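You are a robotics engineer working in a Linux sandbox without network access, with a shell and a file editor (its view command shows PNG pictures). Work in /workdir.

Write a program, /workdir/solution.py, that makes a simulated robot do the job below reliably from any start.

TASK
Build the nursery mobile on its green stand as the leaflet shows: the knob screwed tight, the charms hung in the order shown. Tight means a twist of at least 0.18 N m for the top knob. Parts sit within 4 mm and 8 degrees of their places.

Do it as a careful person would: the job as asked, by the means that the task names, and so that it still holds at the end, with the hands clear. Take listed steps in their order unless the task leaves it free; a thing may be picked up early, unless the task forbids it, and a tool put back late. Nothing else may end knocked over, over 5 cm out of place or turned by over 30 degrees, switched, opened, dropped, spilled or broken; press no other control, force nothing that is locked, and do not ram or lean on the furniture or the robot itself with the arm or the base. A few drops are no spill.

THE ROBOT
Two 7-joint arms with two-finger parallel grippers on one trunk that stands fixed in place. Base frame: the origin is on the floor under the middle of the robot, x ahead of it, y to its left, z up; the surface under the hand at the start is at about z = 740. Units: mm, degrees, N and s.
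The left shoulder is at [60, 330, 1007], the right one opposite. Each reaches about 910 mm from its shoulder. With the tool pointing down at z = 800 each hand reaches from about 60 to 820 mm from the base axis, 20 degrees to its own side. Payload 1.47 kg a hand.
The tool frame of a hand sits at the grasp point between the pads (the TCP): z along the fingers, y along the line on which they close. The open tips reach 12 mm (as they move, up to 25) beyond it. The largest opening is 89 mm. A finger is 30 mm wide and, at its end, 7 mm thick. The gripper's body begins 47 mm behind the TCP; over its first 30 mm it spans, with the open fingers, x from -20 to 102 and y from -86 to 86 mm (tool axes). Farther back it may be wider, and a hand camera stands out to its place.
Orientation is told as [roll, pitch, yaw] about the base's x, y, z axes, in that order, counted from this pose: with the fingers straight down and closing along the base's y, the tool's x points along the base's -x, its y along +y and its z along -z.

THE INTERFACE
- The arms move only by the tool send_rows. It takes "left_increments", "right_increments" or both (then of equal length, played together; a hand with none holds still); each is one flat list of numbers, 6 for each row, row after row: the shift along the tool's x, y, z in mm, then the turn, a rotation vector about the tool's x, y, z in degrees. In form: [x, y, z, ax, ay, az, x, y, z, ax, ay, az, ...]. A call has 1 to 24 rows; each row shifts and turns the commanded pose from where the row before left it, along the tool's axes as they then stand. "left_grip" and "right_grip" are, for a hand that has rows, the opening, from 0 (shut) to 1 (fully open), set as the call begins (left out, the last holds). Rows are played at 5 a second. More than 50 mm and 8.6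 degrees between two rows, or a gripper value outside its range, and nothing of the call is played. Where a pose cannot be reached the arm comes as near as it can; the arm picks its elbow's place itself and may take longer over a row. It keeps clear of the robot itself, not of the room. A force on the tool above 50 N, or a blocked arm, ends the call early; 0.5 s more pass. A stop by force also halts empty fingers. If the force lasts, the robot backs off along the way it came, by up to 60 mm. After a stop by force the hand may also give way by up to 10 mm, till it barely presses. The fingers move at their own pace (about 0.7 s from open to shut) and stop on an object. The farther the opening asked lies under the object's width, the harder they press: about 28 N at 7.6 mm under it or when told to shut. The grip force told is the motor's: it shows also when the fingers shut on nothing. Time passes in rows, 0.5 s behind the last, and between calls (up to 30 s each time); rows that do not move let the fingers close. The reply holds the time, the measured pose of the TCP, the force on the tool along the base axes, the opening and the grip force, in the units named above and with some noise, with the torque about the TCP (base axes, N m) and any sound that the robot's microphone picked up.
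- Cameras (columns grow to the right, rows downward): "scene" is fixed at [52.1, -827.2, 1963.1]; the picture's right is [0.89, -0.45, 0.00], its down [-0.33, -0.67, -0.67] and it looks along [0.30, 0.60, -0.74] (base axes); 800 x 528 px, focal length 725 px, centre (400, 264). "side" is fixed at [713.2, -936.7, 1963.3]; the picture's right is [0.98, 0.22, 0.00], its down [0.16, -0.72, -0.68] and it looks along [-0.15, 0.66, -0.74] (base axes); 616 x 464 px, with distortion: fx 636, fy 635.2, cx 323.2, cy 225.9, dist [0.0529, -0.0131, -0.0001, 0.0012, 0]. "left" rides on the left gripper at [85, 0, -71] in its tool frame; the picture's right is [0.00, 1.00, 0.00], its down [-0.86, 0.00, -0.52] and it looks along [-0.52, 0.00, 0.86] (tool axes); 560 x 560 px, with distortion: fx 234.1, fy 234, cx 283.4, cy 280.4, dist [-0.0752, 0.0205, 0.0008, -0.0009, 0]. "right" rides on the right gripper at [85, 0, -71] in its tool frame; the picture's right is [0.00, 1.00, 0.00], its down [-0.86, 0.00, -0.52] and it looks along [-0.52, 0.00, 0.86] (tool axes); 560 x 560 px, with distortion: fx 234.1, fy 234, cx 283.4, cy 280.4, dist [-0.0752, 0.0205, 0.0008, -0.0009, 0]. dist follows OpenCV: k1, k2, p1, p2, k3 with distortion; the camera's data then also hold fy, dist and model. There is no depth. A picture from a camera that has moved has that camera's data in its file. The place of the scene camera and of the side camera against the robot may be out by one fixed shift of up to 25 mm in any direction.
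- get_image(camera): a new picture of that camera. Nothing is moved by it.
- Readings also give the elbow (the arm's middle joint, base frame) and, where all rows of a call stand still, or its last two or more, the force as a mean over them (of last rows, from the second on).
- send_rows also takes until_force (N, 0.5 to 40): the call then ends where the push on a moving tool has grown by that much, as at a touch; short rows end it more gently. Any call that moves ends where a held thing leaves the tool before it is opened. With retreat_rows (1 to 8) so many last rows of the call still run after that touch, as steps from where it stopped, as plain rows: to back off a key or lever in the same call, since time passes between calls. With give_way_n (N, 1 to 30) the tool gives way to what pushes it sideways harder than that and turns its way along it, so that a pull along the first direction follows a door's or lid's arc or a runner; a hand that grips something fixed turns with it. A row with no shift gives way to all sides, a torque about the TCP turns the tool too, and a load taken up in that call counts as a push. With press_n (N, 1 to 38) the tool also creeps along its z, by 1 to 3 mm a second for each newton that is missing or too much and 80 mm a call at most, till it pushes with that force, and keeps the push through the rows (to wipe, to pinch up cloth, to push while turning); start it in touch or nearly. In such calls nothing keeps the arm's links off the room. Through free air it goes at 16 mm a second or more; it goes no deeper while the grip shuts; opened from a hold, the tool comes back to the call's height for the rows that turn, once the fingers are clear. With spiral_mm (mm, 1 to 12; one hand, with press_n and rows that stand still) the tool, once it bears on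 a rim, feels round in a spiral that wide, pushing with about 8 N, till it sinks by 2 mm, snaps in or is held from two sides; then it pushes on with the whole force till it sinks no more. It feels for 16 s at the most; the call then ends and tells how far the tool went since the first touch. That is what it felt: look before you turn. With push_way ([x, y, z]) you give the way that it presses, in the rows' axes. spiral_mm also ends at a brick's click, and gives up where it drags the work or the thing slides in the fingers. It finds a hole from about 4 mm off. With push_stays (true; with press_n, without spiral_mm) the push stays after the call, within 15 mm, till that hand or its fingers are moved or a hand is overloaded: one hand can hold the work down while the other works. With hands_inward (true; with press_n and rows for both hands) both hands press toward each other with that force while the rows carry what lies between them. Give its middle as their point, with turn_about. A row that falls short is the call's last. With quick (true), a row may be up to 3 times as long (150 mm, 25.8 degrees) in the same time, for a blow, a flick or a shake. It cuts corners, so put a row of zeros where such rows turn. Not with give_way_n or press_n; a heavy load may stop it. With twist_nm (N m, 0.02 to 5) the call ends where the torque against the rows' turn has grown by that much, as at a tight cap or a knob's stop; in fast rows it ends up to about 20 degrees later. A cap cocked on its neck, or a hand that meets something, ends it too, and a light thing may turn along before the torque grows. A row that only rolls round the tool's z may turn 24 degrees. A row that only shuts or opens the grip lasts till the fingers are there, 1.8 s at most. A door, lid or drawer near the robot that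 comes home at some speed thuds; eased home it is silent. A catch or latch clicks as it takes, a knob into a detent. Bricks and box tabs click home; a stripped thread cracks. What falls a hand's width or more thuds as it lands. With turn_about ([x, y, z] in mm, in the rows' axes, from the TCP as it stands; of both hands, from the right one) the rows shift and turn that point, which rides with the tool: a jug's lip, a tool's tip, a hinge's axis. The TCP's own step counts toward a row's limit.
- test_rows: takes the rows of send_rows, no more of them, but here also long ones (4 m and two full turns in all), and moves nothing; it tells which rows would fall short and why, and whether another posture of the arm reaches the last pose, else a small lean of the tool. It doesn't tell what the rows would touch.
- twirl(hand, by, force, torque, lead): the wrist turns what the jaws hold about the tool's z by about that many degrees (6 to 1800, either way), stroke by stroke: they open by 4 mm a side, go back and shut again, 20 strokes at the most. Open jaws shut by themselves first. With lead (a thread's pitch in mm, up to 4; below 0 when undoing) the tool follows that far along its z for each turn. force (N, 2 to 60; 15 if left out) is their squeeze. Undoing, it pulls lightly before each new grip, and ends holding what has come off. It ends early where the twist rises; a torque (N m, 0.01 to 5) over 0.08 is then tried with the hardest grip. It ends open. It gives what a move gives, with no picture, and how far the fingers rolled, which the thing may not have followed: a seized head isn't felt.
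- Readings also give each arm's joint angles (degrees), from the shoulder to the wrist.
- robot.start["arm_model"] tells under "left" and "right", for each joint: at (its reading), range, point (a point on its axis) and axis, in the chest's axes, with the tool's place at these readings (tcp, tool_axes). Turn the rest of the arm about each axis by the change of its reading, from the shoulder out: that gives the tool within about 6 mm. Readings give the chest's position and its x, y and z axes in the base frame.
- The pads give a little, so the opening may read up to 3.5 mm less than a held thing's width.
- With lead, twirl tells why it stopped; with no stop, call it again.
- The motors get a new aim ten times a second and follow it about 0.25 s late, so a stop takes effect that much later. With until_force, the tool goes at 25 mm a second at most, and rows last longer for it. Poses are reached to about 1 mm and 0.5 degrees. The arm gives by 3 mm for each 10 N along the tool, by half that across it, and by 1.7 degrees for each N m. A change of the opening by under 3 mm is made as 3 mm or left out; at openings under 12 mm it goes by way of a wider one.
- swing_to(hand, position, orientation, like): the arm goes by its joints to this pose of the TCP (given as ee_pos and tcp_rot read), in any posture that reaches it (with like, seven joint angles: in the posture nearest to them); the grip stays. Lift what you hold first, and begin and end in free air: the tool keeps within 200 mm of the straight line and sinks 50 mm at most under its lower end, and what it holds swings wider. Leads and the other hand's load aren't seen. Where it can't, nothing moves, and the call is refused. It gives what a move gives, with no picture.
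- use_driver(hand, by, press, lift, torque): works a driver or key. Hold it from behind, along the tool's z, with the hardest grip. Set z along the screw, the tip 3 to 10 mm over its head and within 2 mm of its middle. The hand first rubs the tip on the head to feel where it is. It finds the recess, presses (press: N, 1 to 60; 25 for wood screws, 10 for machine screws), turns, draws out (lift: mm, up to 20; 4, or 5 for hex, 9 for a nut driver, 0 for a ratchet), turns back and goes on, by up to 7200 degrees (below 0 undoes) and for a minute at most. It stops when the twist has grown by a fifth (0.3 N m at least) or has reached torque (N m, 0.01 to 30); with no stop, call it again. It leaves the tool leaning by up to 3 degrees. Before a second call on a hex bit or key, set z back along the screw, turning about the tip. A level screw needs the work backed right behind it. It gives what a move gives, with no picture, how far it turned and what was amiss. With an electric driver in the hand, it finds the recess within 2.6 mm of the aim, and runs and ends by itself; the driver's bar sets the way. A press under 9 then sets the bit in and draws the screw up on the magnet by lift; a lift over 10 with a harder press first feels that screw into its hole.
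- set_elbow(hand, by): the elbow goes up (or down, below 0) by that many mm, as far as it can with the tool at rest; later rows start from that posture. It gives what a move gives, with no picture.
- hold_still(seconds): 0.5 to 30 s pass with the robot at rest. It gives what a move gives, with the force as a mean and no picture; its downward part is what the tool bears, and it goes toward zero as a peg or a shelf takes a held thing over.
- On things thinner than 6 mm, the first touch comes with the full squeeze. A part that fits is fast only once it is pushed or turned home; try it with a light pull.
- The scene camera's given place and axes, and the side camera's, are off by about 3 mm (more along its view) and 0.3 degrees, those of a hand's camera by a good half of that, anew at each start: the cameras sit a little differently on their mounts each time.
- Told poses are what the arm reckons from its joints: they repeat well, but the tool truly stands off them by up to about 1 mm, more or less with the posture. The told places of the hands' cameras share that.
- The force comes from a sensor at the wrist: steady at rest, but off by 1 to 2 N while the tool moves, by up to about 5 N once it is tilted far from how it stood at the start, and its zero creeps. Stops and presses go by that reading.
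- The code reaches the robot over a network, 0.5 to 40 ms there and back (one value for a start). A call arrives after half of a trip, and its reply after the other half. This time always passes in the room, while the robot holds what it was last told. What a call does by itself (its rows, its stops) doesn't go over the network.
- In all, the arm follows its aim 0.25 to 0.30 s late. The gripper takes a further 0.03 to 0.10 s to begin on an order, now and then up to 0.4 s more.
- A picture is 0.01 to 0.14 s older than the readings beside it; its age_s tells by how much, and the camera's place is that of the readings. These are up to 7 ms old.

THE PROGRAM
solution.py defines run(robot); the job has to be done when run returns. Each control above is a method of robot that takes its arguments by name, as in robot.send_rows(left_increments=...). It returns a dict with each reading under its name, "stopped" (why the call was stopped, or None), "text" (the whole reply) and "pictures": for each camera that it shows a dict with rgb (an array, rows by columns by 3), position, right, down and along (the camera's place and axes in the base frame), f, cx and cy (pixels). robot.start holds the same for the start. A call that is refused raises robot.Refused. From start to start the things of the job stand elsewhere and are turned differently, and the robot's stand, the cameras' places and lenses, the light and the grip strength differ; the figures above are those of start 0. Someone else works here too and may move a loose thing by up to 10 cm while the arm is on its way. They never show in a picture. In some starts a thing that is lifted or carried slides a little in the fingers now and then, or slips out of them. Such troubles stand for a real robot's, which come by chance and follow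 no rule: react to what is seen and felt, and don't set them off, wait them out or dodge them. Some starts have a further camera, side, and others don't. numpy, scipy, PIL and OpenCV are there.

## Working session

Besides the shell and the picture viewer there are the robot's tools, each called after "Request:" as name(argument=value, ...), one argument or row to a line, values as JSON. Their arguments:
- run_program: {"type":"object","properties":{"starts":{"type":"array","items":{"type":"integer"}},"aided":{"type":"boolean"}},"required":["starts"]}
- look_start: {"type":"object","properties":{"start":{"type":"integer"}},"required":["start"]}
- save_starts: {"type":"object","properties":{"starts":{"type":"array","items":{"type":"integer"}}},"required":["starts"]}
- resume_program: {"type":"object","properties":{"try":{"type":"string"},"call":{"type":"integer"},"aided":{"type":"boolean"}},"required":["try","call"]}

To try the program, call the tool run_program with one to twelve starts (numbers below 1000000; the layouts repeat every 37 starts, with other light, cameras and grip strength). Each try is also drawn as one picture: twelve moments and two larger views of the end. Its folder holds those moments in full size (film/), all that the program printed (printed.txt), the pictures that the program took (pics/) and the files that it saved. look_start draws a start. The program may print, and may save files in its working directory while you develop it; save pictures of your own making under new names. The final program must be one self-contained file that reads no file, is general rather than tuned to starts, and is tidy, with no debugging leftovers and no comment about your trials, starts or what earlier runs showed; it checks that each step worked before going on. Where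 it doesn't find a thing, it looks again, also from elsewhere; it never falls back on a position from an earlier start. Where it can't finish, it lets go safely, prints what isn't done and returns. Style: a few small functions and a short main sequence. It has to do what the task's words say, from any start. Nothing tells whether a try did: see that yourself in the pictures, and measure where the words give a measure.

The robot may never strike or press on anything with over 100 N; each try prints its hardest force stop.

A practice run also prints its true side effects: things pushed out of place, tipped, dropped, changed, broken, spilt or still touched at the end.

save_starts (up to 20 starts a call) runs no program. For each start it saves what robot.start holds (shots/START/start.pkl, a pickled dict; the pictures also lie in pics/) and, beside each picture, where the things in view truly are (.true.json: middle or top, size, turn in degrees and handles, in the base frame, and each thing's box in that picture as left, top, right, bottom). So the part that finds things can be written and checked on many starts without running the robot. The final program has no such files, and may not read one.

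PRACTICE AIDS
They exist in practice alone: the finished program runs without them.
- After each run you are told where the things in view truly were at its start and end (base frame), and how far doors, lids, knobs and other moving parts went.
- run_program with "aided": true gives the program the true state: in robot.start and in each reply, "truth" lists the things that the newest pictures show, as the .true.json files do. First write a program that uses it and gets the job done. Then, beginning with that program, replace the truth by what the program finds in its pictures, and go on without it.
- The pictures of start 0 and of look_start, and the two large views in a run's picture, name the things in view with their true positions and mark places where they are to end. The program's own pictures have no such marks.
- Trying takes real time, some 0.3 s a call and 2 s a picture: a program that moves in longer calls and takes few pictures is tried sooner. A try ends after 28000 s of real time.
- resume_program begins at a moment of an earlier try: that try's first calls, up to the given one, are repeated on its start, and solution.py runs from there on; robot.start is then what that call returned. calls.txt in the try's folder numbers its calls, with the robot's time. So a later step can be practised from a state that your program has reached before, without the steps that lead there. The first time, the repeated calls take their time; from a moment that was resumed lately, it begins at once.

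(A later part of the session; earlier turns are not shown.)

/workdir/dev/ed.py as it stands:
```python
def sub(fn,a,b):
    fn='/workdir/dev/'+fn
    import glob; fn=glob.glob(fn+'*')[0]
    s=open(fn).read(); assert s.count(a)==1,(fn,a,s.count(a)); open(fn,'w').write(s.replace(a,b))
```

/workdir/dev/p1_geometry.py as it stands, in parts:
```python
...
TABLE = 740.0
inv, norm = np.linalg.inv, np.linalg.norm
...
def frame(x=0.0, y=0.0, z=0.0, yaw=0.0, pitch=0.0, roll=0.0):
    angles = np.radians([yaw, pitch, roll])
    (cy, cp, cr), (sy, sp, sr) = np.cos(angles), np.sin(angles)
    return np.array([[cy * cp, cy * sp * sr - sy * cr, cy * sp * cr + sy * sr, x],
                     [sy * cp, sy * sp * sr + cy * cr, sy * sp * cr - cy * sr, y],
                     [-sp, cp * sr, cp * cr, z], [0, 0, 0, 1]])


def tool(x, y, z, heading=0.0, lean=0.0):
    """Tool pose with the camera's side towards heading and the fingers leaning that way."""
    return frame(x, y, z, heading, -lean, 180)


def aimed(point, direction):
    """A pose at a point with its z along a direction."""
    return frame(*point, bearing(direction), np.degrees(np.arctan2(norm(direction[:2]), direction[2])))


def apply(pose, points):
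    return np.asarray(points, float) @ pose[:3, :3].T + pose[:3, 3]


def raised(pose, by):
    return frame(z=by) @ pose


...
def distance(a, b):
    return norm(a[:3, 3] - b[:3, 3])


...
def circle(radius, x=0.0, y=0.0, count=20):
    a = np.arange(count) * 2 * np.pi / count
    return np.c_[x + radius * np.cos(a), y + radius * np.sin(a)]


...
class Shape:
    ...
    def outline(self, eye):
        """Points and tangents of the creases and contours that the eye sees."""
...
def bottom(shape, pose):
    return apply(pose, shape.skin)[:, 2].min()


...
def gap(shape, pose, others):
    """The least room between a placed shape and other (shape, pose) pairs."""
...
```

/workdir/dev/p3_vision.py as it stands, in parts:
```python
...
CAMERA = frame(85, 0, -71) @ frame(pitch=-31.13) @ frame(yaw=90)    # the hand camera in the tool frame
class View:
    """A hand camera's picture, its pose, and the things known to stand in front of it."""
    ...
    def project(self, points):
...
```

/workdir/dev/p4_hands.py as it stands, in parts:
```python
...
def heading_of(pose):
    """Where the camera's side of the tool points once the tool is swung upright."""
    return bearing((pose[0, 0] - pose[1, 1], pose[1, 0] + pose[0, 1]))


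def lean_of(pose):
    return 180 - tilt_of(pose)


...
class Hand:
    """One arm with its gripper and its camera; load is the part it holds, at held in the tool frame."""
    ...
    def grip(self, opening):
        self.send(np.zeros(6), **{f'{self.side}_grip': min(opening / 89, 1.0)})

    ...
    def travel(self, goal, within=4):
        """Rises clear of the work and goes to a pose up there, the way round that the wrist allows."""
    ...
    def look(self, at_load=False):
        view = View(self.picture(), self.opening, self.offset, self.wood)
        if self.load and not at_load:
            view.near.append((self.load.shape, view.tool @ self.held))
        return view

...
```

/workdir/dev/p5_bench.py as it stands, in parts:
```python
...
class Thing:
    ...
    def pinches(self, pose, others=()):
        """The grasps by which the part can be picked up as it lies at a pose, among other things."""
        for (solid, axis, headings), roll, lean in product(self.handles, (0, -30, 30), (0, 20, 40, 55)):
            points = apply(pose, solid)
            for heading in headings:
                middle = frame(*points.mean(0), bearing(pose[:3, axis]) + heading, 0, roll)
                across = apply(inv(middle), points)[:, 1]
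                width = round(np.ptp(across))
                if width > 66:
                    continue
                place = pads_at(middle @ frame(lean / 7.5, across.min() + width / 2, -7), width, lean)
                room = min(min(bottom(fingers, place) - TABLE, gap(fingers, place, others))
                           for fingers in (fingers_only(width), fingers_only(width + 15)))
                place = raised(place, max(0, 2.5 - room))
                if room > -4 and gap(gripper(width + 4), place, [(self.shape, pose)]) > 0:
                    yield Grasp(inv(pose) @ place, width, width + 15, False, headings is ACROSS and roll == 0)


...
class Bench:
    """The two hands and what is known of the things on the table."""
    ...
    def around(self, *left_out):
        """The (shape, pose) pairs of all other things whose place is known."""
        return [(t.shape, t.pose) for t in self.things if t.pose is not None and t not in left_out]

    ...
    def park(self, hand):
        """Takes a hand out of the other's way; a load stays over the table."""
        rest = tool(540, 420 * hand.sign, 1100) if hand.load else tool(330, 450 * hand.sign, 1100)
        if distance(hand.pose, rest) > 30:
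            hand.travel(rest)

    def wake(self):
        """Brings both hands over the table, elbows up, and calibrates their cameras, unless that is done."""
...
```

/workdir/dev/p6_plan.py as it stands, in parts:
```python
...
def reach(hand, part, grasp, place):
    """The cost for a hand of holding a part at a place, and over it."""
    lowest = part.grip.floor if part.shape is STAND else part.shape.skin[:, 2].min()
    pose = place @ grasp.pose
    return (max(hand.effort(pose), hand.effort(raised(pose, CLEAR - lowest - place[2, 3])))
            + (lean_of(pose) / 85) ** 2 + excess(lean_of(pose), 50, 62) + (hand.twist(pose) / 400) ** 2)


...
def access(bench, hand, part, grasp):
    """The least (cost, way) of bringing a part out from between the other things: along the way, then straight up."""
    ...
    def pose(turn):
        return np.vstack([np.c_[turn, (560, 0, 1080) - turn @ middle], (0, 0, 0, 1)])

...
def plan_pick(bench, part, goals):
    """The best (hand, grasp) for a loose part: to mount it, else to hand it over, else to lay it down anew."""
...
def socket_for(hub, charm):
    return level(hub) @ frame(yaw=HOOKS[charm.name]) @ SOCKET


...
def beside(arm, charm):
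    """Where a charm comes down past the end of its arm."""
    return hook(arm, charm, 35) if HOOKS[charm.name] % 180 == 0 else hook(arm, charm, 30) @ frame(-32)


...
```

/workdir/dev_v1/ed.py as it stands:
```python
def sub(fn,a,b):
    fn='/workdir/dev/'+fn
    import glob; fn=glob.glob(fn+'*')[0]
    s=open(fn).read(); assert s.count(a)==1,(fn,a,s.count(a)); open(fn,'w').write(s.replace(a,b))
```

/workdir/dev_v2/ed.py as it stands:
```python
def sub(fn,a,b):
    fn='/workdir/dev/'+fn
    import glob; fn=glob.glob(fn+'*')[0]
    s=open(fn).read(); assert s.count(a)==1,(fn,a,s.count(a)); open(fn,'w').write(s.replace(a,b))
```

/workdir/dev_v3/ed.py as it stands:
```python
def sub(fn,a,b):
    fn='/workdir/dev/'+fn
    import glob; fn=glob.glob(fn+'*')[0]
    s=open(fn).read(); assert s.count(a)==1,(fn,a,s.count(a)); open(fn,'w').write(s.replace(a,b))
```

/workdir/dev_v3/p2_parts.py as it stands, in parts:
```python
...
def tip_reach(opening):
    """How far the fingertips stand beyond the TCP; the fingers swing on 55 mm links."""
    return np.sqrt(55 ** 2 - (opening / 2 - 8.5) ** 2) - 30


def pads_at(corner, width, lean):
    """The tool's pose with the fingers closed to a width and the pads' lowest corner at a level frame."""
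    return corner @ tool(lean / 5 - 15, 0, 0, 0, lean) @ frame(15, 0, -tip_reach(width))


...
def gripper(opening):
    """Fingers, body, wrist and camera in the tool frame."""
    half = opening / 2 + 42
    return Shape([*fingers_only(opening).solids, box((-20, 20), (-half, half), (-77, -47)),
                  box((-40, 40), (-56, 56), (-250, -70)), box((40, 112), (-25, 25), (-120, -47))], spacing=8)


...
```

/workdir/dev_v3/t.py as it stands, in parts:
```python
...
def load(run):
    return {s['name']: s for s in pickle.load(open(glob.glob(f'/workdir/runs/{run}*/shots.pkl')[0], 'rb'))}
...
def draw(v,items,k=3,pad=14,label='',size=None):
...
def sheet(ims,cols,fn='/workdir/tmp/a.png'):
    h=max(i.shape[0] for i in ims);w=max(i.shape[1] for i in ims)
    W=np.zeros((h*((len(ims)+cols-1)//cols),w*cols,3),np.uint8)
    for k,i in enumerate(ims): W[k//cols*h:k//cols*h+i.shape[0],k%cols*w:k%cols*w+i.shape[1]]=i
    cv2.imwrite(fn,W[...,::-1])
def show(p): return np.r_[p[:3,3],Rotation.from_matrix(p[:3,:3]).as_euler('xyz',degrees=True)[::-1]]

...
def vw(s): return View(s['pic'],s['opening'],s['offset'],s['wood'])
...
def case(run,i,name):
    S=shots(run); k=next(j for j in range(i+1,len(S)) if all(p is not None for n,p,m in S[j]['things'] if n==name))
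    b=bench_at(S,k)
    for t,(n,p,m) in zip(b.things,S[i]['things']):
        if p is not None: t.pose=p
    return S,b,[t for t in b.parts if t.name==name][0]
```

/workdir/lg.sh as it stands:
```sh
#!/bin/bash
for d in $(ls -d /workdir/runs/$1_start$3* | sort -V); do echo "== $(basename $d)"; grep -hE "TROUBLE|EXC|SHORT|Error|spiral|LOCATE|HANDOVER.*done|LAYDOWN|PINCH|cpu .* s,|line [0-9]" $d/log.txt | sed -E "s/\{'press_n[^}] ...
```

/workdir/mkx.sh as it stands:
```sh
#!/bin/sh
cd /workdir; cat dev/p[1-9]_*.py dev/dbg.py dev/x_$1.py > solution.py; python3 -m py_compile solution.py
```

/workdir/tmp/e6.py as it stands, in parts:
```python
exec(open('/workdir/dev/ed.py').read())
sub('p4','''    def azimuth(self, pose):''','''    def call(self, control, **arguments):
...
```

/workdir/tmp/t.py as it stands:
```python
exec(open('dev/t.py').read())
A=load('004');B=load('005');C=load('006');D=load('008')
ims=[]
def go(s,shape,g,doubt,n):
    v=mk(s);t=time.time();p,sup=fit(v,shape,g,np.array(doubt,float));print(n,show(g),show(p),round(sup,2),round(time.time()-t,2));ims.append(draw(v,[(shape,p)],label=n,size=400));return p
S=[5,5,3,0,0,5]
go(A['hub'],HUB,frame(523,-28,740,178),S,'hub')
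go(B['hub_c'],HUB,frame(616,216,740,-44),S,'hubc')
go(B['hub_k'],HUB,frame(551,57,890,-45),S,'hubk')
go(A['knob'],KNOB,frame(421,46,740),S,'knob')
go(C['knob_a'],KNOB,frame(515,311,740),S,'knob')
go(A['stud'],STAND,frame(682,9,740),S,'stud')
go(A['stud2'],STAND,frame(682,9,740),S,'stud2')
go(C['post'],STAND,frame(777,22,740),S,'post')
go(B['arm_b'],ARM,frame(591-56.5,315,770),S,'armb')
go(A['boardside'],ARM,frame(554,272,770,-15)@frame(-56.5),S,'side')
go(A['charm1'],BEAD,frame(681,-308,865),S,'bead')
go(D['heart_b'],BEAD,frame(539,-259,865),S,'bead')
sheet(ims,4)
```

Request:
run_program(
  starts=[66,67,68,69,70,71,72,73],
)

```text
start 66: the program ran to its end; ended at 936 s after 484 calls; force stops 0; side effects: none; picture: runs/023_start66/film.png
truly, at the start (base frame, mm): mobile stand middle [688.0, 64.0, 835.0], turned -105.0 degrees; mobile hub middle [522.0, -79.0, 751.0], turned -79.0 degrees; mobile arm middle [777.0, 357.0, 766.0], turned -3.0 degrees; mobile arm middle [774.0, 307.0, 766.0], turned -3.0 degrees; mobile arm middle [771.0, 257.0, 766.0], turned -3.0 degrees; mobile arm middle [768.0, 207.0, 766.0], turned -3.0 degrees; star charm middle [622.0, -384.0, 828.0], turned -87.0 degrees; cloud charm middle [615.0, -252.0, 832.0], turned -87.0 degrees; moon charm middle [626.0, -449.0, 827.0], turned -87.0 degrees; heart charm middle [619.0, -318.0, 827.0], turned -87.0 degrees; top knob middle [603.0, 286.0, 756.0], turned 127.0 degrees; charm stand middle [611.0, -351.0, 804.0], turned -177.0 degrees
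truly, at the end (base frame, mm): mobile stand middle [599.0, 59.0, 835.0], turned -106.0 degrees; mobile hub middle [599.0, 58.0, 901.0], turned -70.0 degrees; mobile arm middle [670.0, 83.0, 908.0], turned 20.0 degrees; mobile arm middle [573.0, 128.0, 908.0], turned 111.0 degrees; mobile arm middle [626.0, -12.0, 908.0], turned -69.0 degrees; mobile arm middle [529.0, 33.0, 908.0], turned -160.0 degrees; star charm middle [641.0, -54.0, 883.0], turned -65.0 degrees; cloud charm middle [713.0, 99.0, 887.0], turned -70.0 degrees; moon charm middle [557.0, 172.0, 882.0], turned -70.0 degrees; heart charm middle [486.0, 18.0, 882.0], turned -69.0 degrees; top knob middle [599.0, 59.0, 935.0], turned -121.0 degrees; charm stand middle [611.0, -352.0, 804.0], turned -177.0 degrees
the hub has slipped out of the fingers
the knob has slipped out of the fingers

start 67: the program ran to its end; ended at 894 s after 494 calls; force stops 0; side effects: none; picture: runs/023_start67/film.png
truly, at the start (base frame, mm): mobile stand middle [655.0, 4.0, 835.0], turned 87.0 degrees; mobile hub middle [511.0, 130.0, 751.0], turned 18.0 degrees; mobile arm middle [670.0, 362.0, 766.0], turned 10.0 degrees; mobile arm middle [678.0, 313.0, 766.0], turned 10.0 degrees; mobile arm middle [687.0, 264.0, 766.0], turned 10.0 degrees; mobile arm middle [696.0, 214.0, 766.0], turned 10.0 degrees; star charm middle [614.0, -299.0, 828.0], turned -113.0 degrees; cloud charm middle [665.0, -178.0, 832.0], turned -113.0 degrees; moon charm middle [589.0, -360.0, 827.0], turned -113.0 degrees; heart charm middle [640.0, -238.0, 827.0], turned -113.0 degrees; top knob middle [416.0, 154.0, 756.0], turned 115.0 degrees; charm stand middle [618.0, -265.0, 804.0], turned 157.0 degrees
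truly, at the end (base frame, mm): mobile stand middle [526.0, 0.0, 835.0], turned 86.0 degrees; mobile hub middle [526.0, -1.0, 901.0], turned 7.0 degrees; mobile arm middle [516.0, 73.0, 908.0], turned 97.0 degrees; mobile arm middle [600.0, 9.0, 908.0], turned 8.0 degrees; mobile arm middle [451.0, -10.0, 908.0], turned -172.0 degrees; mobile arm middle [534.0, -75.0, 908.0], turned -84.0 degrees; star charm middle [539.0, -119.0, 883.0], turned -83.0 degrees; cloud charm middle [644.0, 14.0, 887.0], turned -83.0 degrees; moon charm middle [510.0, 119.0, 882.0], turned -82.0 degrees; heart charm middle [406.0, -16.0, 882.0], turned -82.0 degrees; top knob middle [526.0, 0.0, 935.0], turned 142.0 degrees
the arm has not stayed in its place

start 68: the program ran to its end; ended at 818 s after 446 calls; force stops 0; side effects: none; picture: runs/023_start68/film.png
truly, at the start (base frame, mm): mobile stand middle [650.0, 135.0, 835.0], turned -177.0 degrees; mobile hub middle [646.0, 520.0, 751.0], turned 35.0 degrees; mobile arm middle [759.0, 421.0, 766.0], turned -7.0 degrees; mobile arm middle [753.0, 372.0, 766.0], turned -7.0 degrees; mobile arm middle [747.0, 322.0, 766.0], turned -7.0 degrees; mobile arm middle [741.0, 273.0, 766.0], turned -7.0 degrees; star charm middle [711.0, -177.0, 828.0], turned -103.0 degrees; cloud charm middle [739.0, -48.0, 832.0], turned -103.0 degrees; moon charm middle [696.0, -241.0, 827.0], turned -103.0 degrees; heart charm middle [725.0, -112.0, 827.0], turned -103.0 degrees; top knob middle [554.0, 321.0, 756.0], turned 106.0 degrees; end knob middle [610.0, -676.0, 761.0], turned 28.0 degrees; knob rest middle [610.0, -710.0, 747.0], turned -90.0 degrees
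truly, at the end (base frame, mm): mobile stand middle [606.0, 139.0, 835.0], turned -178.0 degrees; mobile hub middle [606.0, 139.0, 901.0], turned -63.0 degrees; mobile arm middle [672.0, 174.0, 908.0], turned 28.0 degrees; mobile arm middle [572.0, 206.0, 908.0], turned 117.0 degrees; mobile arm middle [640.0, 73.0, 908.0], turned -62.0 degrees; mobile arm middle [539.0, 106.0, 908.0], turned -153.0 degrees; star charm middle [662.0, 33.0, 883.0], turned -62.0 degrees; cloud charm middle [714.0, 195.0, 887.0], turned -63.0 degrees; moon charm middle [550.0, 247.0, 882.0], turned -61.0 degrees; heart charm middle [499.0, 85.0, 882.0], turned -63.0 degrees; top knob middle [606.0, 139.0, 935.0], turned 92.0 degrees
the arm has slipped out of the fingers

start 69: the program ran to its end; ended at 975 s after 443 calls; force stops 0; side effects: none; picture: runs/023_start69/film.png
truly, at the start (base frame, mm): mobile stand middle [660.0, -36.0, 835.0], turned 113.0 degrees; mobile hub middle [507.0, 129.0, 751.0], turned -26.0 degrees; mobile arm middle [637.0, 300.0, 766.0], turned 10.0 degrees; mobile arm middle [646.0, 251.0, 766.0], turned 10.0 degrees; mobile arm middle [655.0, 202.0, 766.0], turned 10.0 degrees; mobile arm middle [664.0, 153.0, 766.0], turned 10.0 degrees; star charm middle [659.0, -346.0, 828.0], turned -109.0 degrees; cloud charm middle [702.0, -221.0, 832.0], turned -109.0 degrees; moon charm middle [637.0, -408.0, 827.0], turned -109.0 degrees; heart charm middle [680.0, -283.0, 827.0], turned -109.0 degrees; top knob middle [507.0, -67.0, 756.0], turned 142.0 degrees; end knob middle [510.0, -776.0, 761.0], turned 28.0 degrees; knob rest middle [510.0, -810.0, 747.0], turned -90.0 degrees; ribbon rod middle [625.0, -809.0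, 766.0], turned 90.0 degrees
truly, at the end (base frame, mm): mobile stand middle [544.0, -39.0, 835.0], turned 102.0 degrees; mobile hub middle [544.0, -39.0, 901.0], turned -90.0 degrees; mobile arm middle [545.0, 36.0, 908.0], turned 90.0 degrees; mobile arm middle [619.0, -39.0, 909.0], turned 0.0 degrees; mobile arm middle [469.0, -39.0, 908.0], turned -179.0 degrees; mobile arm middle [545.0, -113.0, 908.0], turned -89.0 degrees; star charm middle [659.0, -346.0, 828.0], turned -109.0 degrees; cloud charm middle [702.0, -221.0, 832.0], turned -109.0 degrees; moon charm middle [637.0, -408.0, 827.0], turned -109.0 degrees; heart charm middle [684.0, -177.0, 768.0], turned 73.0 degrees; top knob middle [544.0, -39.0, 935.0], turned -175.0 degrees
the heart has slipped out of the fingers
no hand can get at the heart
no hand can get at the heart
no hand can get at the heart
no hand can get at the heart
no hand can get at the heart
no hand can get at the heart
not done: the heart is not in its place
not done: the moon is not in its place
not done: the cloud is not in its place
not done: the star is not in its place

start 70: the program ran to its end; ended at 838 s after 449 calls; force stops 0; side effects: none; picture: runs/023_start70/film.png
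truly, at the start (base frame, mm): mobile stand middle [609.0, -71.0, 835.0], turned -61.0 degrees; mobile hub middle [467.0, 349.0, 751.0], turned -54.0 degrees; mobile arm middle [671.0, 284.0, 766.0], turned -19.0 degrees; mobile arm middle [655.0, 237.0, 766.0], turned -19.0 degrees; mobile arm middle [639.0, 190.0, 766.0], turned -19.0 degrees; mobile arm middle [623.0, 142.0, 766.0], turned -19.0 degrees; star charm middle [595.0, -374.0, 828.0], turned -96.0 degrees; cloud charm middle [609.0, -243.0, 832.0], turned -96.0 degrees; moon charm middle [588.0, -439.0, 827.0], turned -96.0 degrees; heart charm middle [602.0, -308.0, 827.0], turned -96.0 degrees; top knob middle [475.0, 232.0, 756.0], turned -97.0 degrees; parts board middle [649.0, 213.0, 755.0], turned -109.0 degrees; charm stand middle [588.0, -340.0, 804.0], turned 174.0 degrees
truly, at the end (base frame, mm): mobile stand middle [522.0, -19.0, 835.0], turned -65.0 degrees; mobile hub middle [522.0, -19.0, 901.0], turned 179.0 degrees; mobile arm middle [523.0, 56.0, 908.0], turned 90.0 degrees; mobile arm middle [597.0, -20.0, 908.0], turned 0.0 degrees; mobile arm middle [447.0, -19.0, 908.0], turned -180.0 degrees; mobile arm middle [519.0, -94.0, 908.0], turned -93.0 degrees; star charm middle [516.0, -137.0, 883.0], turned 88.0 degrees; cloud charm middle [642.0, -21.0, 887.0], turned -90.0 degrees; moon charm middle [522.0, 102.0, 882.0], turned -85.0 degrees; heart charm middle [400.0, -19.0, 882.0], turned -90.0 degrees; top knob middle [522.0, -19.0, 935.0], turned -51.0 degrees; charm stand middle [588.0, -340.0, 804.0], turned 174.0 degrees
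the star is out of its place
the mobile is not finished

start 71: the program ran to its end; ended at 751 s after 403 calls; force stops 0; side effects: none; picture: runs/023_start71/film.png
truly, at the start (base frame, mm): mobile stand middle [561.0, 207.0, 835.0], turned 172.0 degrees; mobile hub middle [405.0, 167.0, 751.0], turned 93.0 degrees; mobile arm middle [562.0, 565.0, 766.0], turned 10.0 degrees; mobile arm middle [571.0, 515.0, 766.0], turned 10.0 degrees; mobile arm middle [580.0, 466.0, 766.0], turned 10.0 degrees; mobile arm middle [589.0, 417.0, 766.0], turned 10.0 degrees; star charm middle [562.0, -231.0, 828.0], turned -101.0 degrees; cloud charm middle [588.0, -102.0, 832.0], turned -101.0 degrees; moon charm middle [549.0, -295.0, 827.0], turned -101.0 degrees; heart charm middle [575.0, -167.0, 827.0], turned -101.0 degrees; top knob middle [389.0, 377.0, 756.0], turned -10.0 degrees; charm stand middle [559.0, -197.0, 804.0], turned 169.0 degrees; parts board middle [577.0, 491.0, 755.0], turned -80.0 degrees; nursery mobile leaflet middle [810.0, 290.0, 873.0], turned -84.0 degrees
truly, at the end (base frame, mm): mobile stand middle [582.0, 118.0, 835.0], turned 171.0 degrees; mobile hub middle [582.0, 119.0, 901.0], turned 24.0 degrees; mobile arm middle [553.0, 188.0, 908.0], turned 112.0 degrees; mobile arm middle [651.0, 149.0, 908.0], turned 24.0 degrees; mobile arm middle [514.0, 88.0, 908.0], turned -156.0 degrees; mobile arm middle [612.0, 50.0, 908.0], turned -66.0 degrees; star charm middle [631.0, 9.0, 883.0], turned -67.0 degrees; cloud charm middle [692.0, 167.0, 887.0], turned -66.0 degrees; moon charm middle [535.0, 231.0, 882.0], turned -60.0 degrees; heart charm middle [472.0, 69.0, 882.0], turned -65.0 degrees; top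 knob middle [582.0, 118.0, 935.0], turned 18.0 degrees; end knob middle [410.0, -626.0, 761.0], turned 28.0 degrees; knob rest middle [410.0, -660.0, 747.0], turned -90.0 degrees; ribbon rod middle [525.0, -660.0, 766.0], turned 90.0 degrees; parts board middle [577.0, 491.0, 755.0], turned -80.0 degrees
the stand is not where it should be

start 72: the program ran to its end; ended at 852 s after 454 calls; force stops 0; side effects: none; picture: runs/023_start72/film.png
truly, at the start (base frame, mm): mobile stand middle [753.0, 92.0, 835.0], turned -4.0 degrees; mobile hub middle [546.0, 94.0, 751.0], turned -24.0 degrees; mobile arm middle [640.0, 446.0, 766.0], turned 0.0 degrees; mobile arm middle [640.0, 396.0, 766.0], turned 0.0 degrees; mobile arm middle [640.0, 346.0, 766.0], turned 0.0 degrees; mobile arm middle [639.0, 296.0, 766.0], turned 0.0 degrees; star charm middle [696.0, -232.0, 828.0], turned -76.0 degrees; cloud charm middle [664.0, -104.0, 832.0], turned -76.0 degrees; moon charm middle [711.0, -296.0, 827.0], turned -76.0 degrees; heart charm middle [680.0, -168.0, 827.0], turned -76.0 degrees; top knob middle [594.0, 181.0, 756.0], turned -101.0 degrees; end knob middle [560.0, -676.0, 761.0], turned 28.0 degrees; knob rest middle [560.0, -710.0, 747.0], turned -90.0 degrees; ribbon rod middle [675.0, -709.0, 766.0], turned 90.0 degrees
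truly, at the end (base frame, mm): mobile stand middle [656.0, 160.0, 835.0], turned -5.0 degrees; mobile hub middle [656.0, 160.0, 901.0], turned -63.0 degrees; mobile arm middle [621.0, 226.0, 908.0], turned 119.0 degrees; mobile arm middle [723.0, 195.0, 908.0], turned 28.0 degrees; mobile arm middle [590.0, 125.0, 908.0], turned -152.0 degrees; mobile arm middle [692.0, 94.0, 908.0], turned -61.0 degrees; star charm middle [713.0, 55.0, 883.0], turned -62.0 degrees; cloud charm middle [763.0, 215.0, 887.0], turned -63.0 degrees; moon charm middle [599.0, 266.0, 882.0], turned -60.0 degrees; heart charm middle [548.0, 104.0, 882.0], turned -62.0 degrees; top knob middle [656.0, 160.0, 935.0], turned -81.0 degrees

start 73: the program ran to its end; ended at 849 s after 437 calls; force stops 0; side effects: none; picture: runs/023_start73/film.png
truly, at the start (base frame, mm): mobile stand middle [393.0, 84.0, 835.0], turned -1.0 degrees; mobile hub middle [358.0, 267.0, 751.0], turned 113.0 degrees; mobile arm middle [512.0, 526.0, 766.0], turned -32.0 degrees; mobile arm middle [486.0, 484.0, 766.0], turned -32.0 degrees; mobile arm middle [460.0, 441.0, 766.0], turned -32.0 degrees; mobile arm middle [433.0, 398.0, 766.0], turned -32.0 degrees; star charm middle [401.0, -197.0, 828.0], turned -95.0 degrees; cloud charm middle [413.0, -66.0, 832.0], turned -95.0 degrees; moon charm middle [395.0, -263.0, 827.0], turned -95.0 degrees; heart charm middle [407.0, -132.0, 827.0], turned -95.0 degrees; top knob middle [520.0, 238.0, 756.0], turned -11.0 degrees; charm stand middle [394.0, -164.0, 804.0], turned 175.0 degrees; parts board middle [474.0, 461.0, 755.0], turned -122.0 degrees
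truly, at the end (base frame, mm): mobile stand middle [529.0, 159.0, 835.0], turned -2.0 degrees; mobile hub middle [529.0, 158.0, 901.0], turned 118.0 degrees; mobile arm middle [494.0, 225.0, 908.0], turned 118.0 degrees; mobile arm middle [595.0, 194.0, 908.0], turned 28.0 degrees; mobile arm middle [463.0, 123.0, 908.0], turned -151.0 degrees; mobile arm middle [565.0, 93.0, 908.0], turned -60.0 degrees; star charm middle [588.0, 55.0, 883.0], turned -62.0 degrees; cloud charm middle [636.0, 216.0, 887.0], turned -62.0 degrees; moon charm middle [473.0, 265.0, 882.0], turned -63.0 degrees; heart charm middle [423.0, 102.0, 883.0], turned -61.0 degrees; top knob middle [529.0, 159.0, 935.0], turned 95.0 degrees; parts board middle [474.0, 461.0, 755.0], turned -122.0 degrees; end knob middle [410.0, -626.0, 761.0], turned 28.0 degrees; knob rest middle [410.0, -660.0, 747.0], turned -90.0 degrees; ribbon rod middle [525.0, -659.0, 766.0], turned 90.0 degrees; charm stand middle [394.0, -164.0, 804.0], turned 175.0 degrees
```

```bash
cd /workdir && ./lg.sh 023 8
```

```text
== 023_start66
c50 TROUBLE #13 ('the hub has slipped out of the fingers',) ['pick', 'feel', 'move', 'send'] 
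c77 LOCATE #23 hub [510.1 -80.1 740. 8.3 0. 0. ]
c254 TROUBLE #54 ('the knob has slipped out of the fingers',) ['look_at', 'travel', 'move', 'send'] 
c278 LOCATE #64 knob [576.3 228.5 740. -1.4 0. 0. ]
c484 cpu 118 s, 96 pictures
== 023_start67
c185 TROUBLE #39 ('the arm has not stayed in its place',) ['fit_arm', 'confirm'] 
c208 LOCATE #49 arm [686.5 -6.8 749.4 165.6 -13.3 180. ]
c208 plan arm [686.5 -6.8 749.4 165.6 -13.3 180. ] left PINCH lean 20 twist 18 cpu 0.8
c242 HANDOVER left done
c494 cpu 87 s, 95 pictures
== 023_start68
c90 TROUBLE #19 ('the arm has slipped out of the fingers',) ['look_at', 'travel', 'move', 'send'] 
c113 LOCATE #29 arm [682. 279.9 770.3 -6.5 0.1 -0. ]
c446 cpu 64 s, 89 pictures
== 023_start69
c37 LAYDOWN knob [ 505. -275. 740. -45. 0. 0.]
c53 LOCATE #13 knob [ 506.4 -275.3 740. -0.2 0. 0. ]
c297 TROUBLE #56 ('the heart has slipped out of the fingers',) ['pick', 'feel', 'move', 'send'] 
c324 LOCATE #66 heart [ 694.7 -144.8 753.7 -17.4 0.1 -113.7]
c324 TROUBLE #66 ('no hand can get at the heart',) ['hang_charm', 'fetch', 'take', 'plan_pick'] 
c347 LOCATE #76 heart [ 694.7 -144.8 753.8 162.4 -0.6 113.6]
c347 TROUBLE #76 ('no hand can get at the heart',) ['hang_charm', 'fetch', 'take', 'plan_pick'] 
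c370 LOCATE #86 heart [ 694.6 -144.7 753.7 -17.4 0.1 -113.7]
== 023_start70
c67 send_rows left spiral [524.9 -15. 914.7] F [0.7, -0.6, 5.5] w 56.1 the left tool went since the first touch: [-1.7, 2.9, -1.7]
c401 TROUBLE #73 ('the mobile is not finished',) ['inspect'] 
c425 LOCATE #83 star [ 519. -139.4 919.9 172. 0. 0. ]
c449 cpu 63 s, 90 pictures
== 023_start71
c44 TROUBLE #10 ('the stand is not where it should be',) ['fit_hub', 'sight'] 
c403 cpu 56 s, 77 pictures
== 023_start72
c38 LAYDOWN knob [550. -25. 740. -90. 0. 0.]
c56 LOCATE #13 knob [549.3 -24.3 740. 59.6 0. 0. ]
c454 cpu 60 s, 79 pictures
== 023_start73
c40 LAYDOWN knob [ 530. -100. 740. 0. 0. 0.]
c58 LOCATE #13 knob [530.8 -99. 740. -0.2 0. 0. ]
c437 cpu 58 s, 79 pictures
```

```bash
cd /workdir && ls runs/023_start69; sed -n '/ c29[0-9] /p' runs/023_start69/log.txt | sed -E 's/ +/ /g' | cut -c1-170; grep -E "moon|star" runs/023_start7[01]/log.txt | grep -E "refit|load" | sed -E 's/ +/ /g; s/runs.023_start//; s/.log.txt//' | cut -c1-150; cat > tmp/m8.py <<'E'
exec(open('/workdir/dev/t.py').read())
S,b,part=case('023_start69',66,'heart')
ims=[]
for i in range(63,67):
    v=vw(S[i]); ims.append(draw(v,[(part.shape,part.pose)],pad=110,size=450,label=str(i)))
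sheet(ims,2)
print(show(inv(b.rack.pose)@part.pose))
E
python3 tmp/m8.py
```

```text
calls.txt
film
film.png
log.txt
pics
printed.txt
shots.pkl
solution.py
 651.7 c291 refit #56 heart score 1.00 [ 680.6 -283.7 865. -19.4 -0. 0. ] d [ 0.3 -0.1 0. -0. -0. 0. ]
 657.1 c295 grip right w 16.0 of 16 at [ 677. -282.6 897.8 -19.4 -15. -179.9] exact
 659.9 c297 send_rows right {'until_force': 5} [ 645.2 -270.4 906. ] F [0.4, 0.1, 0.1] w 0.0 J [ 7 17 0 110 -11 40 34] stopped in row 4 (right hand): the held thing left 
 659.9 c297 TROUBLE #56 ('the heart has slipped out of the fingers',) ['pick', 'feel', 'move', 'send'] last match 1.00
70: 602.1 c291 refit #55 moon score 1.00 [ 587.9 -440.5 865. -6.1 0. 0. ] d [ 1. -0.7 -0. -0. 0. 0. ]
70: 606.3 c294 refit #56 moon score 1.00 [ 587.5 -439.7 865. -6.1 0. 0. ] d [-0.4 0.8 -0. -0. 0. 0. ]
70: 632.9 c313 load #58 moon w 15.5 sup 0.67 d [-0.2 -0.1 0.3 3. -0.4 1.1]
70: 644.6 c322 refit #59 moon score 0.95 [521.7 101.4 919.2 5.6 -0.5 0.2] d [-1.1 -0. -0.8 6.3 -0.5 0.2]
70: 692.6 c359 refit #65 star score 1.00 [ 594.3 -374.5 865. -6.1 -0. -0. ] d [ 0.4 -0.5 -0. -0. -0. -0. ]
70: 697.3 c363 refit #66 star score 0.94 [ 594.3 -374.2 865. -6.1 -0. 0. ] d [-0. 0.3 -0. -0. 0. 0. ]
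70: 720.6 c378 load #68 star w 15.5 sup 0.84 d [ 0.7 0.1 0. -0.1 -0.2 0.2]
70: 736.5 c392 refit #69 star score 0.84 [ 519.1 -140.1 918. -8.9 -0.4 1. ] d [-0.2 -0.8 -2. -8.4 -0.4 1. ]
70: 745.4 c401 refit #73 moon score 0.69 [521.6 101.3 920.8 4.4 0.8 1.3] d [-0.8 0.3 0.4 4.8 0.8 1.3]
70: 745.4 c401 refit #73 star score 0.89 [ 519.3 -139.7 919.8 -8.7 0.4 0.3] d [-0.1 -0.1 -1. -8. 0.4 0.3]
70: 803.5 c429 refit #84 star score 0.84 [ 518.6 -139.4 919.9 171.9 -0. -0. ] d [ 0.4 0. 0. -0.1 -0. -0. ]
70: 820.3 c440 refit #85 star score 0.90 [ 515.6 -137.9 918.7 -3.1 -0.5 0.3] d [-1.3 -0.3 -1.3 -1.5 -0.5 0.3]
70: 828.2 c448 refit #89 moon score 0.66 [521.1 101.6 920.7 4.6 0.7 1. ] d [-0.9 0.3 0.1 5. 0.7 1. ]
70: 828.2 c448 refit #89 star score 0.82 [ 515.8 -137.5 919.9 -1.5 0.5 0.2] d [-0.2 1.7 -1. 1. 0.5 0.2]
71: 576.7 c283 refit #58 moon score 0.97 [ 548.9 -296.8 865. -11.6 -0. -0. ] d [ 1.1 1.3 -0. -0. -0. -0. ]
71: 581.2 c286 refit #59 moon score 0.94 [ 548.9 -296.1 865. -11.6 0. -0. ] d [-0.1 0.7 -0. -0. 0. 0. ]
71: 604.8 c301 load #61 moon w 15.7 sup 0.94 d [-0.4 0. -2.3 1. 5.2 -0.3]
71: 619.7 c314 refit #62 moon score 0.84 [534.5 229.9 920.4 29.6 0.4 1. ] d [1.6 0.7 0.4 5. 0.4 1. ]
71: 682.5 c358 refit #68 star score 1.00 [ 562.1 -231.9 865. -11.6 0. -0. ] d [ 0.9 1.6 -0. 0. 0. -0. ]
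71: 689.1 c363 refit #69 star score 1.00 [ 562.1 -231.6 865. -11.6 0. -0. ] d [ 0. 0.3 0. -0. -0. 0. ]
71: 713.1 c382 load #71 star w 15.7 sup 0.82 d [ 0.5 0.3 -0.3 0.5 -0.3 0.2]
71: 726.8 c393 refit #72 star score 0.88 [631.2 7.8 920.7 23. -0.7 -1.7] d [ 0.8 -1.1 0.7 -0.6 -0.7 -1.7]
71: 742.1 c402 refit #76 moon score 0.80 [534.9 229.7 919.8 27.1 0.4 1.3] d [-0.4 1.1 0.2 4.9 0.4 1.3]
71: 742.1 c402 refit #76 star score 0.88 [630. 7.3 918.3 22.9 -0. -0.1] d [-0.1 0.2 -1.6 -0.8 -0. -0.1]
[ -32.56  168.8  -111.29    2.      0.1  -113.69]
```

View /workdir/tmp/a.png

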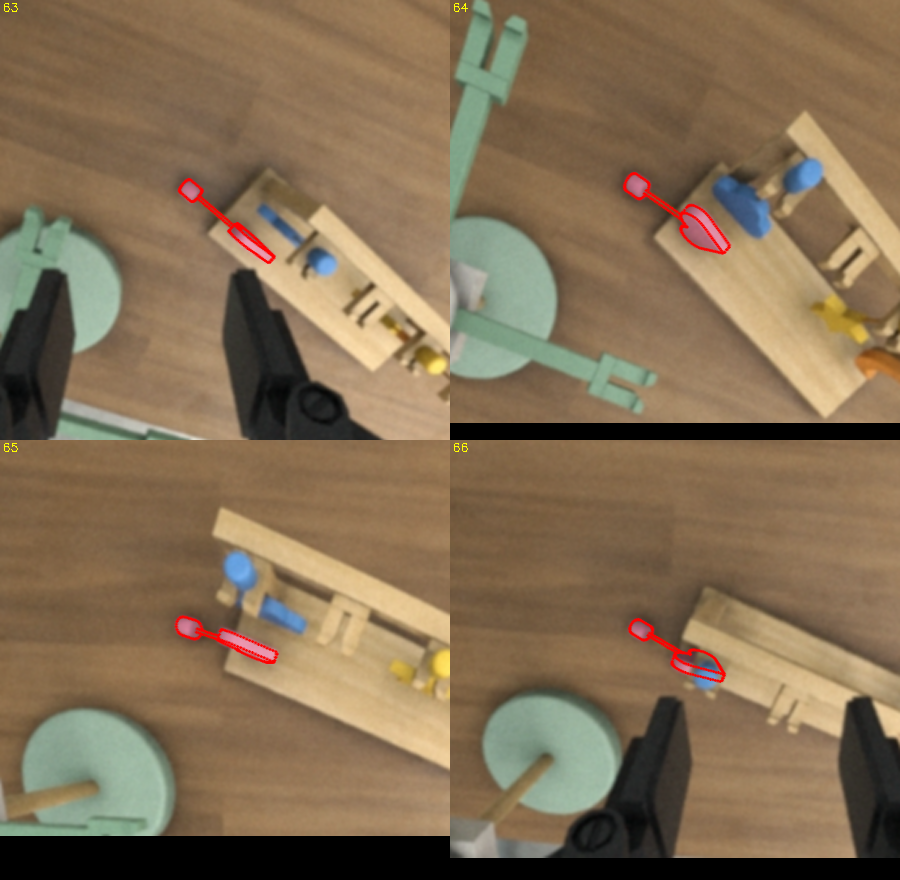

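```bash
cd /workdir && cat tmp/k7.py; cat > tmp/m9.py <<'E'
exec(open('/workdir/dev/t.py').read())
for run,i,name in (('023_start69',66,'heart'),('018_start40',66,'heart'),('018_start41',109,'moon'),('017_start46',104,'heart')):
    S,b,part=case(run,i,name)
    goals=[beside(socket_for(b.hub.pose,part),part)]
    print(run,'in rack',show(inv(b.rack.pose)@part.pose).round(),'stand',show(b.stand.pose)[:4].round(),'part',part.pose[:3,3].round())
    rows=[]
    for g,h in product(list(part.pinches(part.pose,b.around(part))),b.hands):
        c=reach(h,part,g,part.pose); p=part.pose@g.pose
        if c<6 and bottom(gripper(g.width),p)>TABLE+1:
            gs=[(round(gap(gripper(g.opening),raised(p,10),[(t.shape,t.pose)])),t.name) for t in b.things if t.pose is not None and t is not part]
            rows.append((-min(gs)[0],c,h.side,g.width,heading_of(p),lean_of(p),access(b,h,part,g)[0],sorted(gs)[:2]))
    for r in sorted(rows)[:4]: print('   %d reach %.1f %s w%d head %.0f lean %.0f access %.1f'%r[:7],r[7])
    for t in b.things:
        if t.mounted or t is b.stand: t.pose=None
    try: h,g=plan_pick(b,part,goals); print('   without mobile:',h.side,g.width,g.exact,round(lean_of(part.pose@g.pose)))
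    except Trouble: print('   without mobile: none')
E
python3 tmp/m9.py
```

```text
exec(open('/workdir/dev/t.py').read())
CASES=[('018_start40',66,'heart'),('018_start41',109,'moon'),('018_start42',71,'heart'),('018_start42',89,'moon'),('017_start46',104,'heart')]
for run,i,name in CASES+[('018_start40',55,'heart'),('018_start41',86,'heart'),('018_start41',127,'cloud'),('018_start42',107,'cloud'),('018_start43',51,'heart')]:
    S,b,part=case(run,i,name); t=time.time()
    goals=[beside(socket_for(b.hub.pose,part),part)]
    try:
        h,g=plan_pick(b,part,goals); c,w=access(b,h,part,g)
        print(run,name,h.side,g.width,g.exact,show(part.pose@g.pose),'%.1f'%c,w,'%.0fs'%(time.time()-t))
    except Trouble as e: print(run,e,'%.0fs'%(time.time()-t))
023_start69 in rack [ -33.  169. -111.    2.    0. -114.] stand [545. -38. 740.   1.] part [ 695. -145.  754.]
   1 reach 1.0 right w32 head -113 lean 36 access inf [(-1, 'cloud'), (0, 'arm')]
   3 reach 1.2 right w47 head -3 lean 60 access inf [(-3, 'cloud'), (-2, 'rack')]
   3 reach 4.4 right w31 head -77 lean 40 access inf [(-3, 'cloud'), (2, 'arm')]
   4 reach 1.2 right w38 head 58 lean 60 access inf [(-4, 'cloud'), (0, 'rack')]
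   without mobile: right 49 False 40
018_start40 in rack [   1. -108. -106. -150.   86.  -52.] stand [ 513. -163.  740.   -5.] part [ 612. -430.  759.]
   9 reach 0.6 right w49 head -8 lean 55 access inf [(-9, 'star'), (-5, 'rack')]
   11 reach 0.1 right w3 head -128 lean 0 access inf [(-11, 'rack'), (5, 'star')]
   15 reach 0.1 right w52 head 52 lean 20 access inf [(-15, 'rack'), (-12, 'star')]
   15 reach 5.4 right w49 head 112 lean 20 access inf [(-15, 'rack'), (-15, 'star')]
   without mobile: none
018_start41 in rack [   4.  289. -116. -152.   81.   83.] stand [609.  40. 740.  16.] part [541.  -7. 749.]
   -3 reach 0.9 right w39 head 119 lean 55 access 4.6 [(3, 'rack'), (8, 'stand')]
   0 reach 0.3 right w39 head 119 lean 40 access inf [(0, 'arm'), (7, 'stand')]
   4 reach 0.1 right w48 head 89 lean 20 access inf [(-4, 'hub'), (-3, 'arm')]
   9 reach 0.1 right w50 head 59 lean 20 access inf [(-9, 'arm'), (-3, 'hub')]
   without mobile: right 3 True 0
017_start46 in rack [  47.  109. -108.  129.   87.   77.] stand [622.  59. 740.  21.] part [ 625. -137.  757.]
   5 reach 0.2 right w49 head 15 lean 40 access inf [(-5, 'rack'), (-2, 'cloud')]
   5 reach 1.1 left w49 head 15 lean 40 access inf [(-5, 'rack'), (-2, 'cloud')]
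   10 reach 0.6 right w49 head 15 lean 55 access inf [(-10, 'rack'), (-3, 'cloud')]
   10 reach 0.7 left w49 head 15 lean 55 access inf [(-10, 'rack'), (-3, 'cloud')]
   without mobile: none
```

```bash
cd /workdir && cat > tmp/e7.py <<'E'
exec(open('/workdir/dev/ed.py').read())
sub('p2','''    return corner @ tool(lean / 5 - 15, 0, 0, 0, lean) @ frame(15, 0, -tip_reach(width))
''','''    edge = np.copysign(15, lean)
    return corner @ tool(lean / 5 - edge, 0, 0, 0, lean) @ frame(edge, 0, -tip_reach(width))
''')
sub('p5',"(0, -30, 30), (0, 20, 40, 55))","(0, -30, 30), (0, 20, 40, 55, -15, -28))")
E
python3 tmp/e7.py; python3 tmp/m9.py
```

```text
023_start69 in rack [ -33.  169. -111.    2.    0. -114.] stand [545. -38. 740.   1.] part [ 695. -145.  754.]
   -7 reach 0.2 right w47 head 129 lean 33 access 11.4 [(7, 'cloud'), (9, 'rack')]
   -5 reach 0.9 right w47 head 155 lean 40 access 2.4 [(5, 'cloud'), (9, 'rack')]
   -4 reach 0.3 right w49 head 163 lean 28 access 9.7 [(4, 'cloud'), (15, 'rack')]
   -3 reach 0.4 right w49 head 163 lean 15 access 10.3 [(3, 'cloud'), (4, 'arm')]
   without mobile: right 49 False 40
018_start40 in rack [   1. -108. -106. -150.   86.  -52.] stand [ 513. -163.  740.   -5.] part [ 612. -430.  759.]
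   9 reach 0.6 right w49 head -8 lean 55 access inf [(-9, 'star'), (-5, 'rack')]
   11 reach 0.1 right w3 head -128 lean 0 access inf [(-11, 'rack'), (5, 'star')]
   14 reach 0.1 right w52 head -128 lean 15 access inf [(-14, 'rack'), (-12, 'star')]
   14 reach 1.1 right w49 head -68 lean 15 access inf [(-14, 'rack'), (-8, 'star')]
   without mobile: none
018_start41 in rack [   4.  289. -116. -152.   81.   83.] stand [609.  40. 740.  16.] part [541.  -7. 749.]
   -3 reach 0.9 right w39 head 119 lean 55 access 4.6 [(3, 'rack'), (8, 'stand')]
   0 reach 0.3 right w39 head 119 lean 40 access inf [(0, 'arm'), (7, 'stand')]
   1 reach 0.2 right w48 head -91 lean 28 access inf [(-1, 'rack'), (1, 'arm')]
   4 reach 0.1 right w48 head 89 lean 20 access inf [(-4, 'hub'), (-3, 'arm')]
   without mobile: right 3 True 0
017_start46 in rack [  47.  109. -108.  129.   87.   77.] stand [622.  59. 740.  21.] part [ 625. -137.  757.]
   5 reach 0.2 right w49 head 15 lean 40 access inf [(-5, 'rack'), (-2, 'cloud')]
   5 reach 1.1 left w49 head 15 lean 40 access inf [(-5, 'rack'), (-2, 'cloud')]
   10 reach 0.6 right w49 head 15 lean 55 access inf [(-10, 'rack'), (-3, 'cloud')]
   10 reach 0.7 left w49 head 15 lean 55 access inf [(-10, 'rack'), (-3, 'cloud')]
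   without mobile: none
```

```bash
cd /workdir && ls runs/023_start69/film | head -20; cat > tmp/m10.py <<'E'
exec(open('/workdir/dev/t.py').read())
ims=[]
for n in (0,1,2,3,4,5):
    st=pickle.load(open(f'shots/{n}/start.pkl','rb'))
    class Q: start=st
    for cam in ('scene','side'):
        if cam not in st['pictures']: continue
        v=View(st['pictures'][cam],89,wood=np.zeros(3)); v.near=[]
        h=Hand(Q,'right'); G=gripper(89)
        p,_=G.outline(apply(inv(h.pose),v.eye[:3,3])); q=v.project(apply(h.pose,p))
        c=q.mean(0).astype(int); lo=c-75
        if lo.min()<0 or lo[1]+150>v.rgb.shape[0] or lo[0]+150>v.rgb.shape[1]: continue
        im=cv2.resize(st['pictures'][cam]['rgb'][lo[1]:lo[1]+150,lo[0]:lo[0]+150],None,fx=3,fy=3,interpolation=cv2.INTER_CUBIC)
        for x in q: cv2.circle(im,tuple(((x-lo+.5)*3).astype(int)),1,(255,0,0),-1)
        ims.append(im)
print(len(ims)); sheet(ims[:4],2)
E
python3 tmp/m10.py
```

```text
00_0s.png
01_29s.png
02_77s.png
03_107s.png
04_144s.png
05_189s.png
06_261s.png
07_327s.png
08_406s.png
09_611s.png
10_806s.png
11_975s.png
8
```

View /workdir/tmp/a.png

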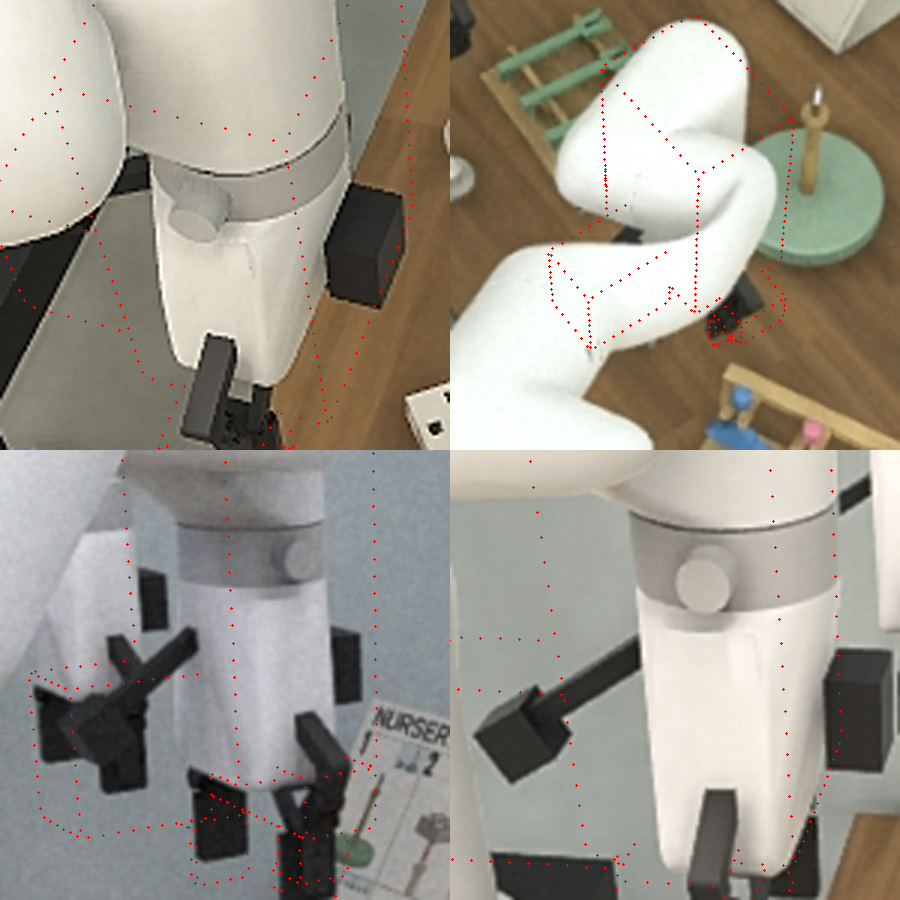

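```bash
cd /workdir && cat > dev/x_meas.py <<'E'

def _run(robot):
    b = Bench(robot); b.wake(); L, R = b.left, b.right
    b.park(L)
    out = []
    for heading, opening in ((0, 89), (0, 30), (90, 89), (90, 20)):
        R.grip(opening)
        R.travel(tool(560, -170, 1050, heading))
        eye = np.array([560, 130, 1150.0])
        cam = aimed(eye, np.array([0, -1.0, 0]))
        best = None
        for r in range(0, 360, 90):
            p = cam @ frame(yaw=r) @ inv(CAMERA)
            if p[2, 0] > 0.5: best = p
        if distance(L.pose, best) > 5: L.travel(best, 30)
        L.look()
        out.append((R.pose, R.opening))
    _pk.dump(out, open('meas.pkl', 'wb'))
E
./mkx.sh meas
```

```text
(no output)
```

Request:
run_program(
  starts=[0],
  aided=true,
)

```text
start 0: the program ran to its end; ended at 32 s after 22 calls; force stops 0; side effects: none; picture: runs/024_start0/film.png
truly, at the start (base frame, mm): mobile stand middle [483.0, 0.0, 835.0], turned 163.0 degrees; mobile hub middle [653.0, 83.0, 751.0], turned 61.0 degrees; mobile arm middle [509.0, 441.0, 766.0], turned -12.0 degrees; mobile arm middle [499.0, 392.0, 766.0], turned -12.0 degrees; mobile arm middle [489.0, 343.0, 766.0], turned -12.0 degrees; mobile arm middle [479.0, 294.0, 766.0], turned -12.0 degrees; star charm middle [627.0, -281.0, 828.0], turned -121.0 degrees; cloud charm middle [696.0, -169.0, 832.0], turned -121.0 degrees; moon charm middle [593.0, -337.0, 827.0], turned -121.0 degrees; heart charm middle [662.0, -225.0, 827.0], turned -121.0 degrees; top knob middle [654.0, 258.0, 756.0], turned 136.0 degrees; end knob middle [460.0, -726.0, 761.0], turned 28.0 degrees; parts board middle [495.0, 367.0, 755.0], turned -102.0 degrees; ribbon rod middle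 [575.0, -759.0, 766.0], turned 90.0 degrees; knob rest middle [460.0, -760.0, 747.0], turned -90.0 degrees; ribbon rod middle [645.0, -759.0, 766.0], turned 90.0 degrees
truly, at the end (base frame, mm): mobile stand middle [483.0, 0.0, 835.0], turned 163.0 degrees; mobile hub middle [653.0, 83.0, 751.0], turned 61.0 degrees; mobile arm middle [509.0, 441.0, 766.0], turned -12.0 degrees; mobile arm middle [499.0, 392.0, 766.0], turned -12.0 degrees; mobile arm middle [489.0, 343.0, 766.0], turned -12.0 degrees; mobile arm middle [479.0, 294.0, 766.0], turned -12.0 degrees; star charm middle [627.0, -281.0, 828.0], turned -121.0 degrees; cloud charm middle [696.0, -169.0, 832.0], turned -121.0 degrees; moon charm middle [593.0, -337.0, 827.0], turned -121.0 degrees; heart charm middle [662.0, -225.0, 827.0], turned -121.0 degrees; top knob middle [654.0, 258.0, 756.0], turned 136.0 degrees; charm stand middle [636.0, -248.0, 804.0], turned 149.0 degrees; nursery mobile leaflet middle [873.0, 189.0, 873.0], turned -82.0 degrees
```

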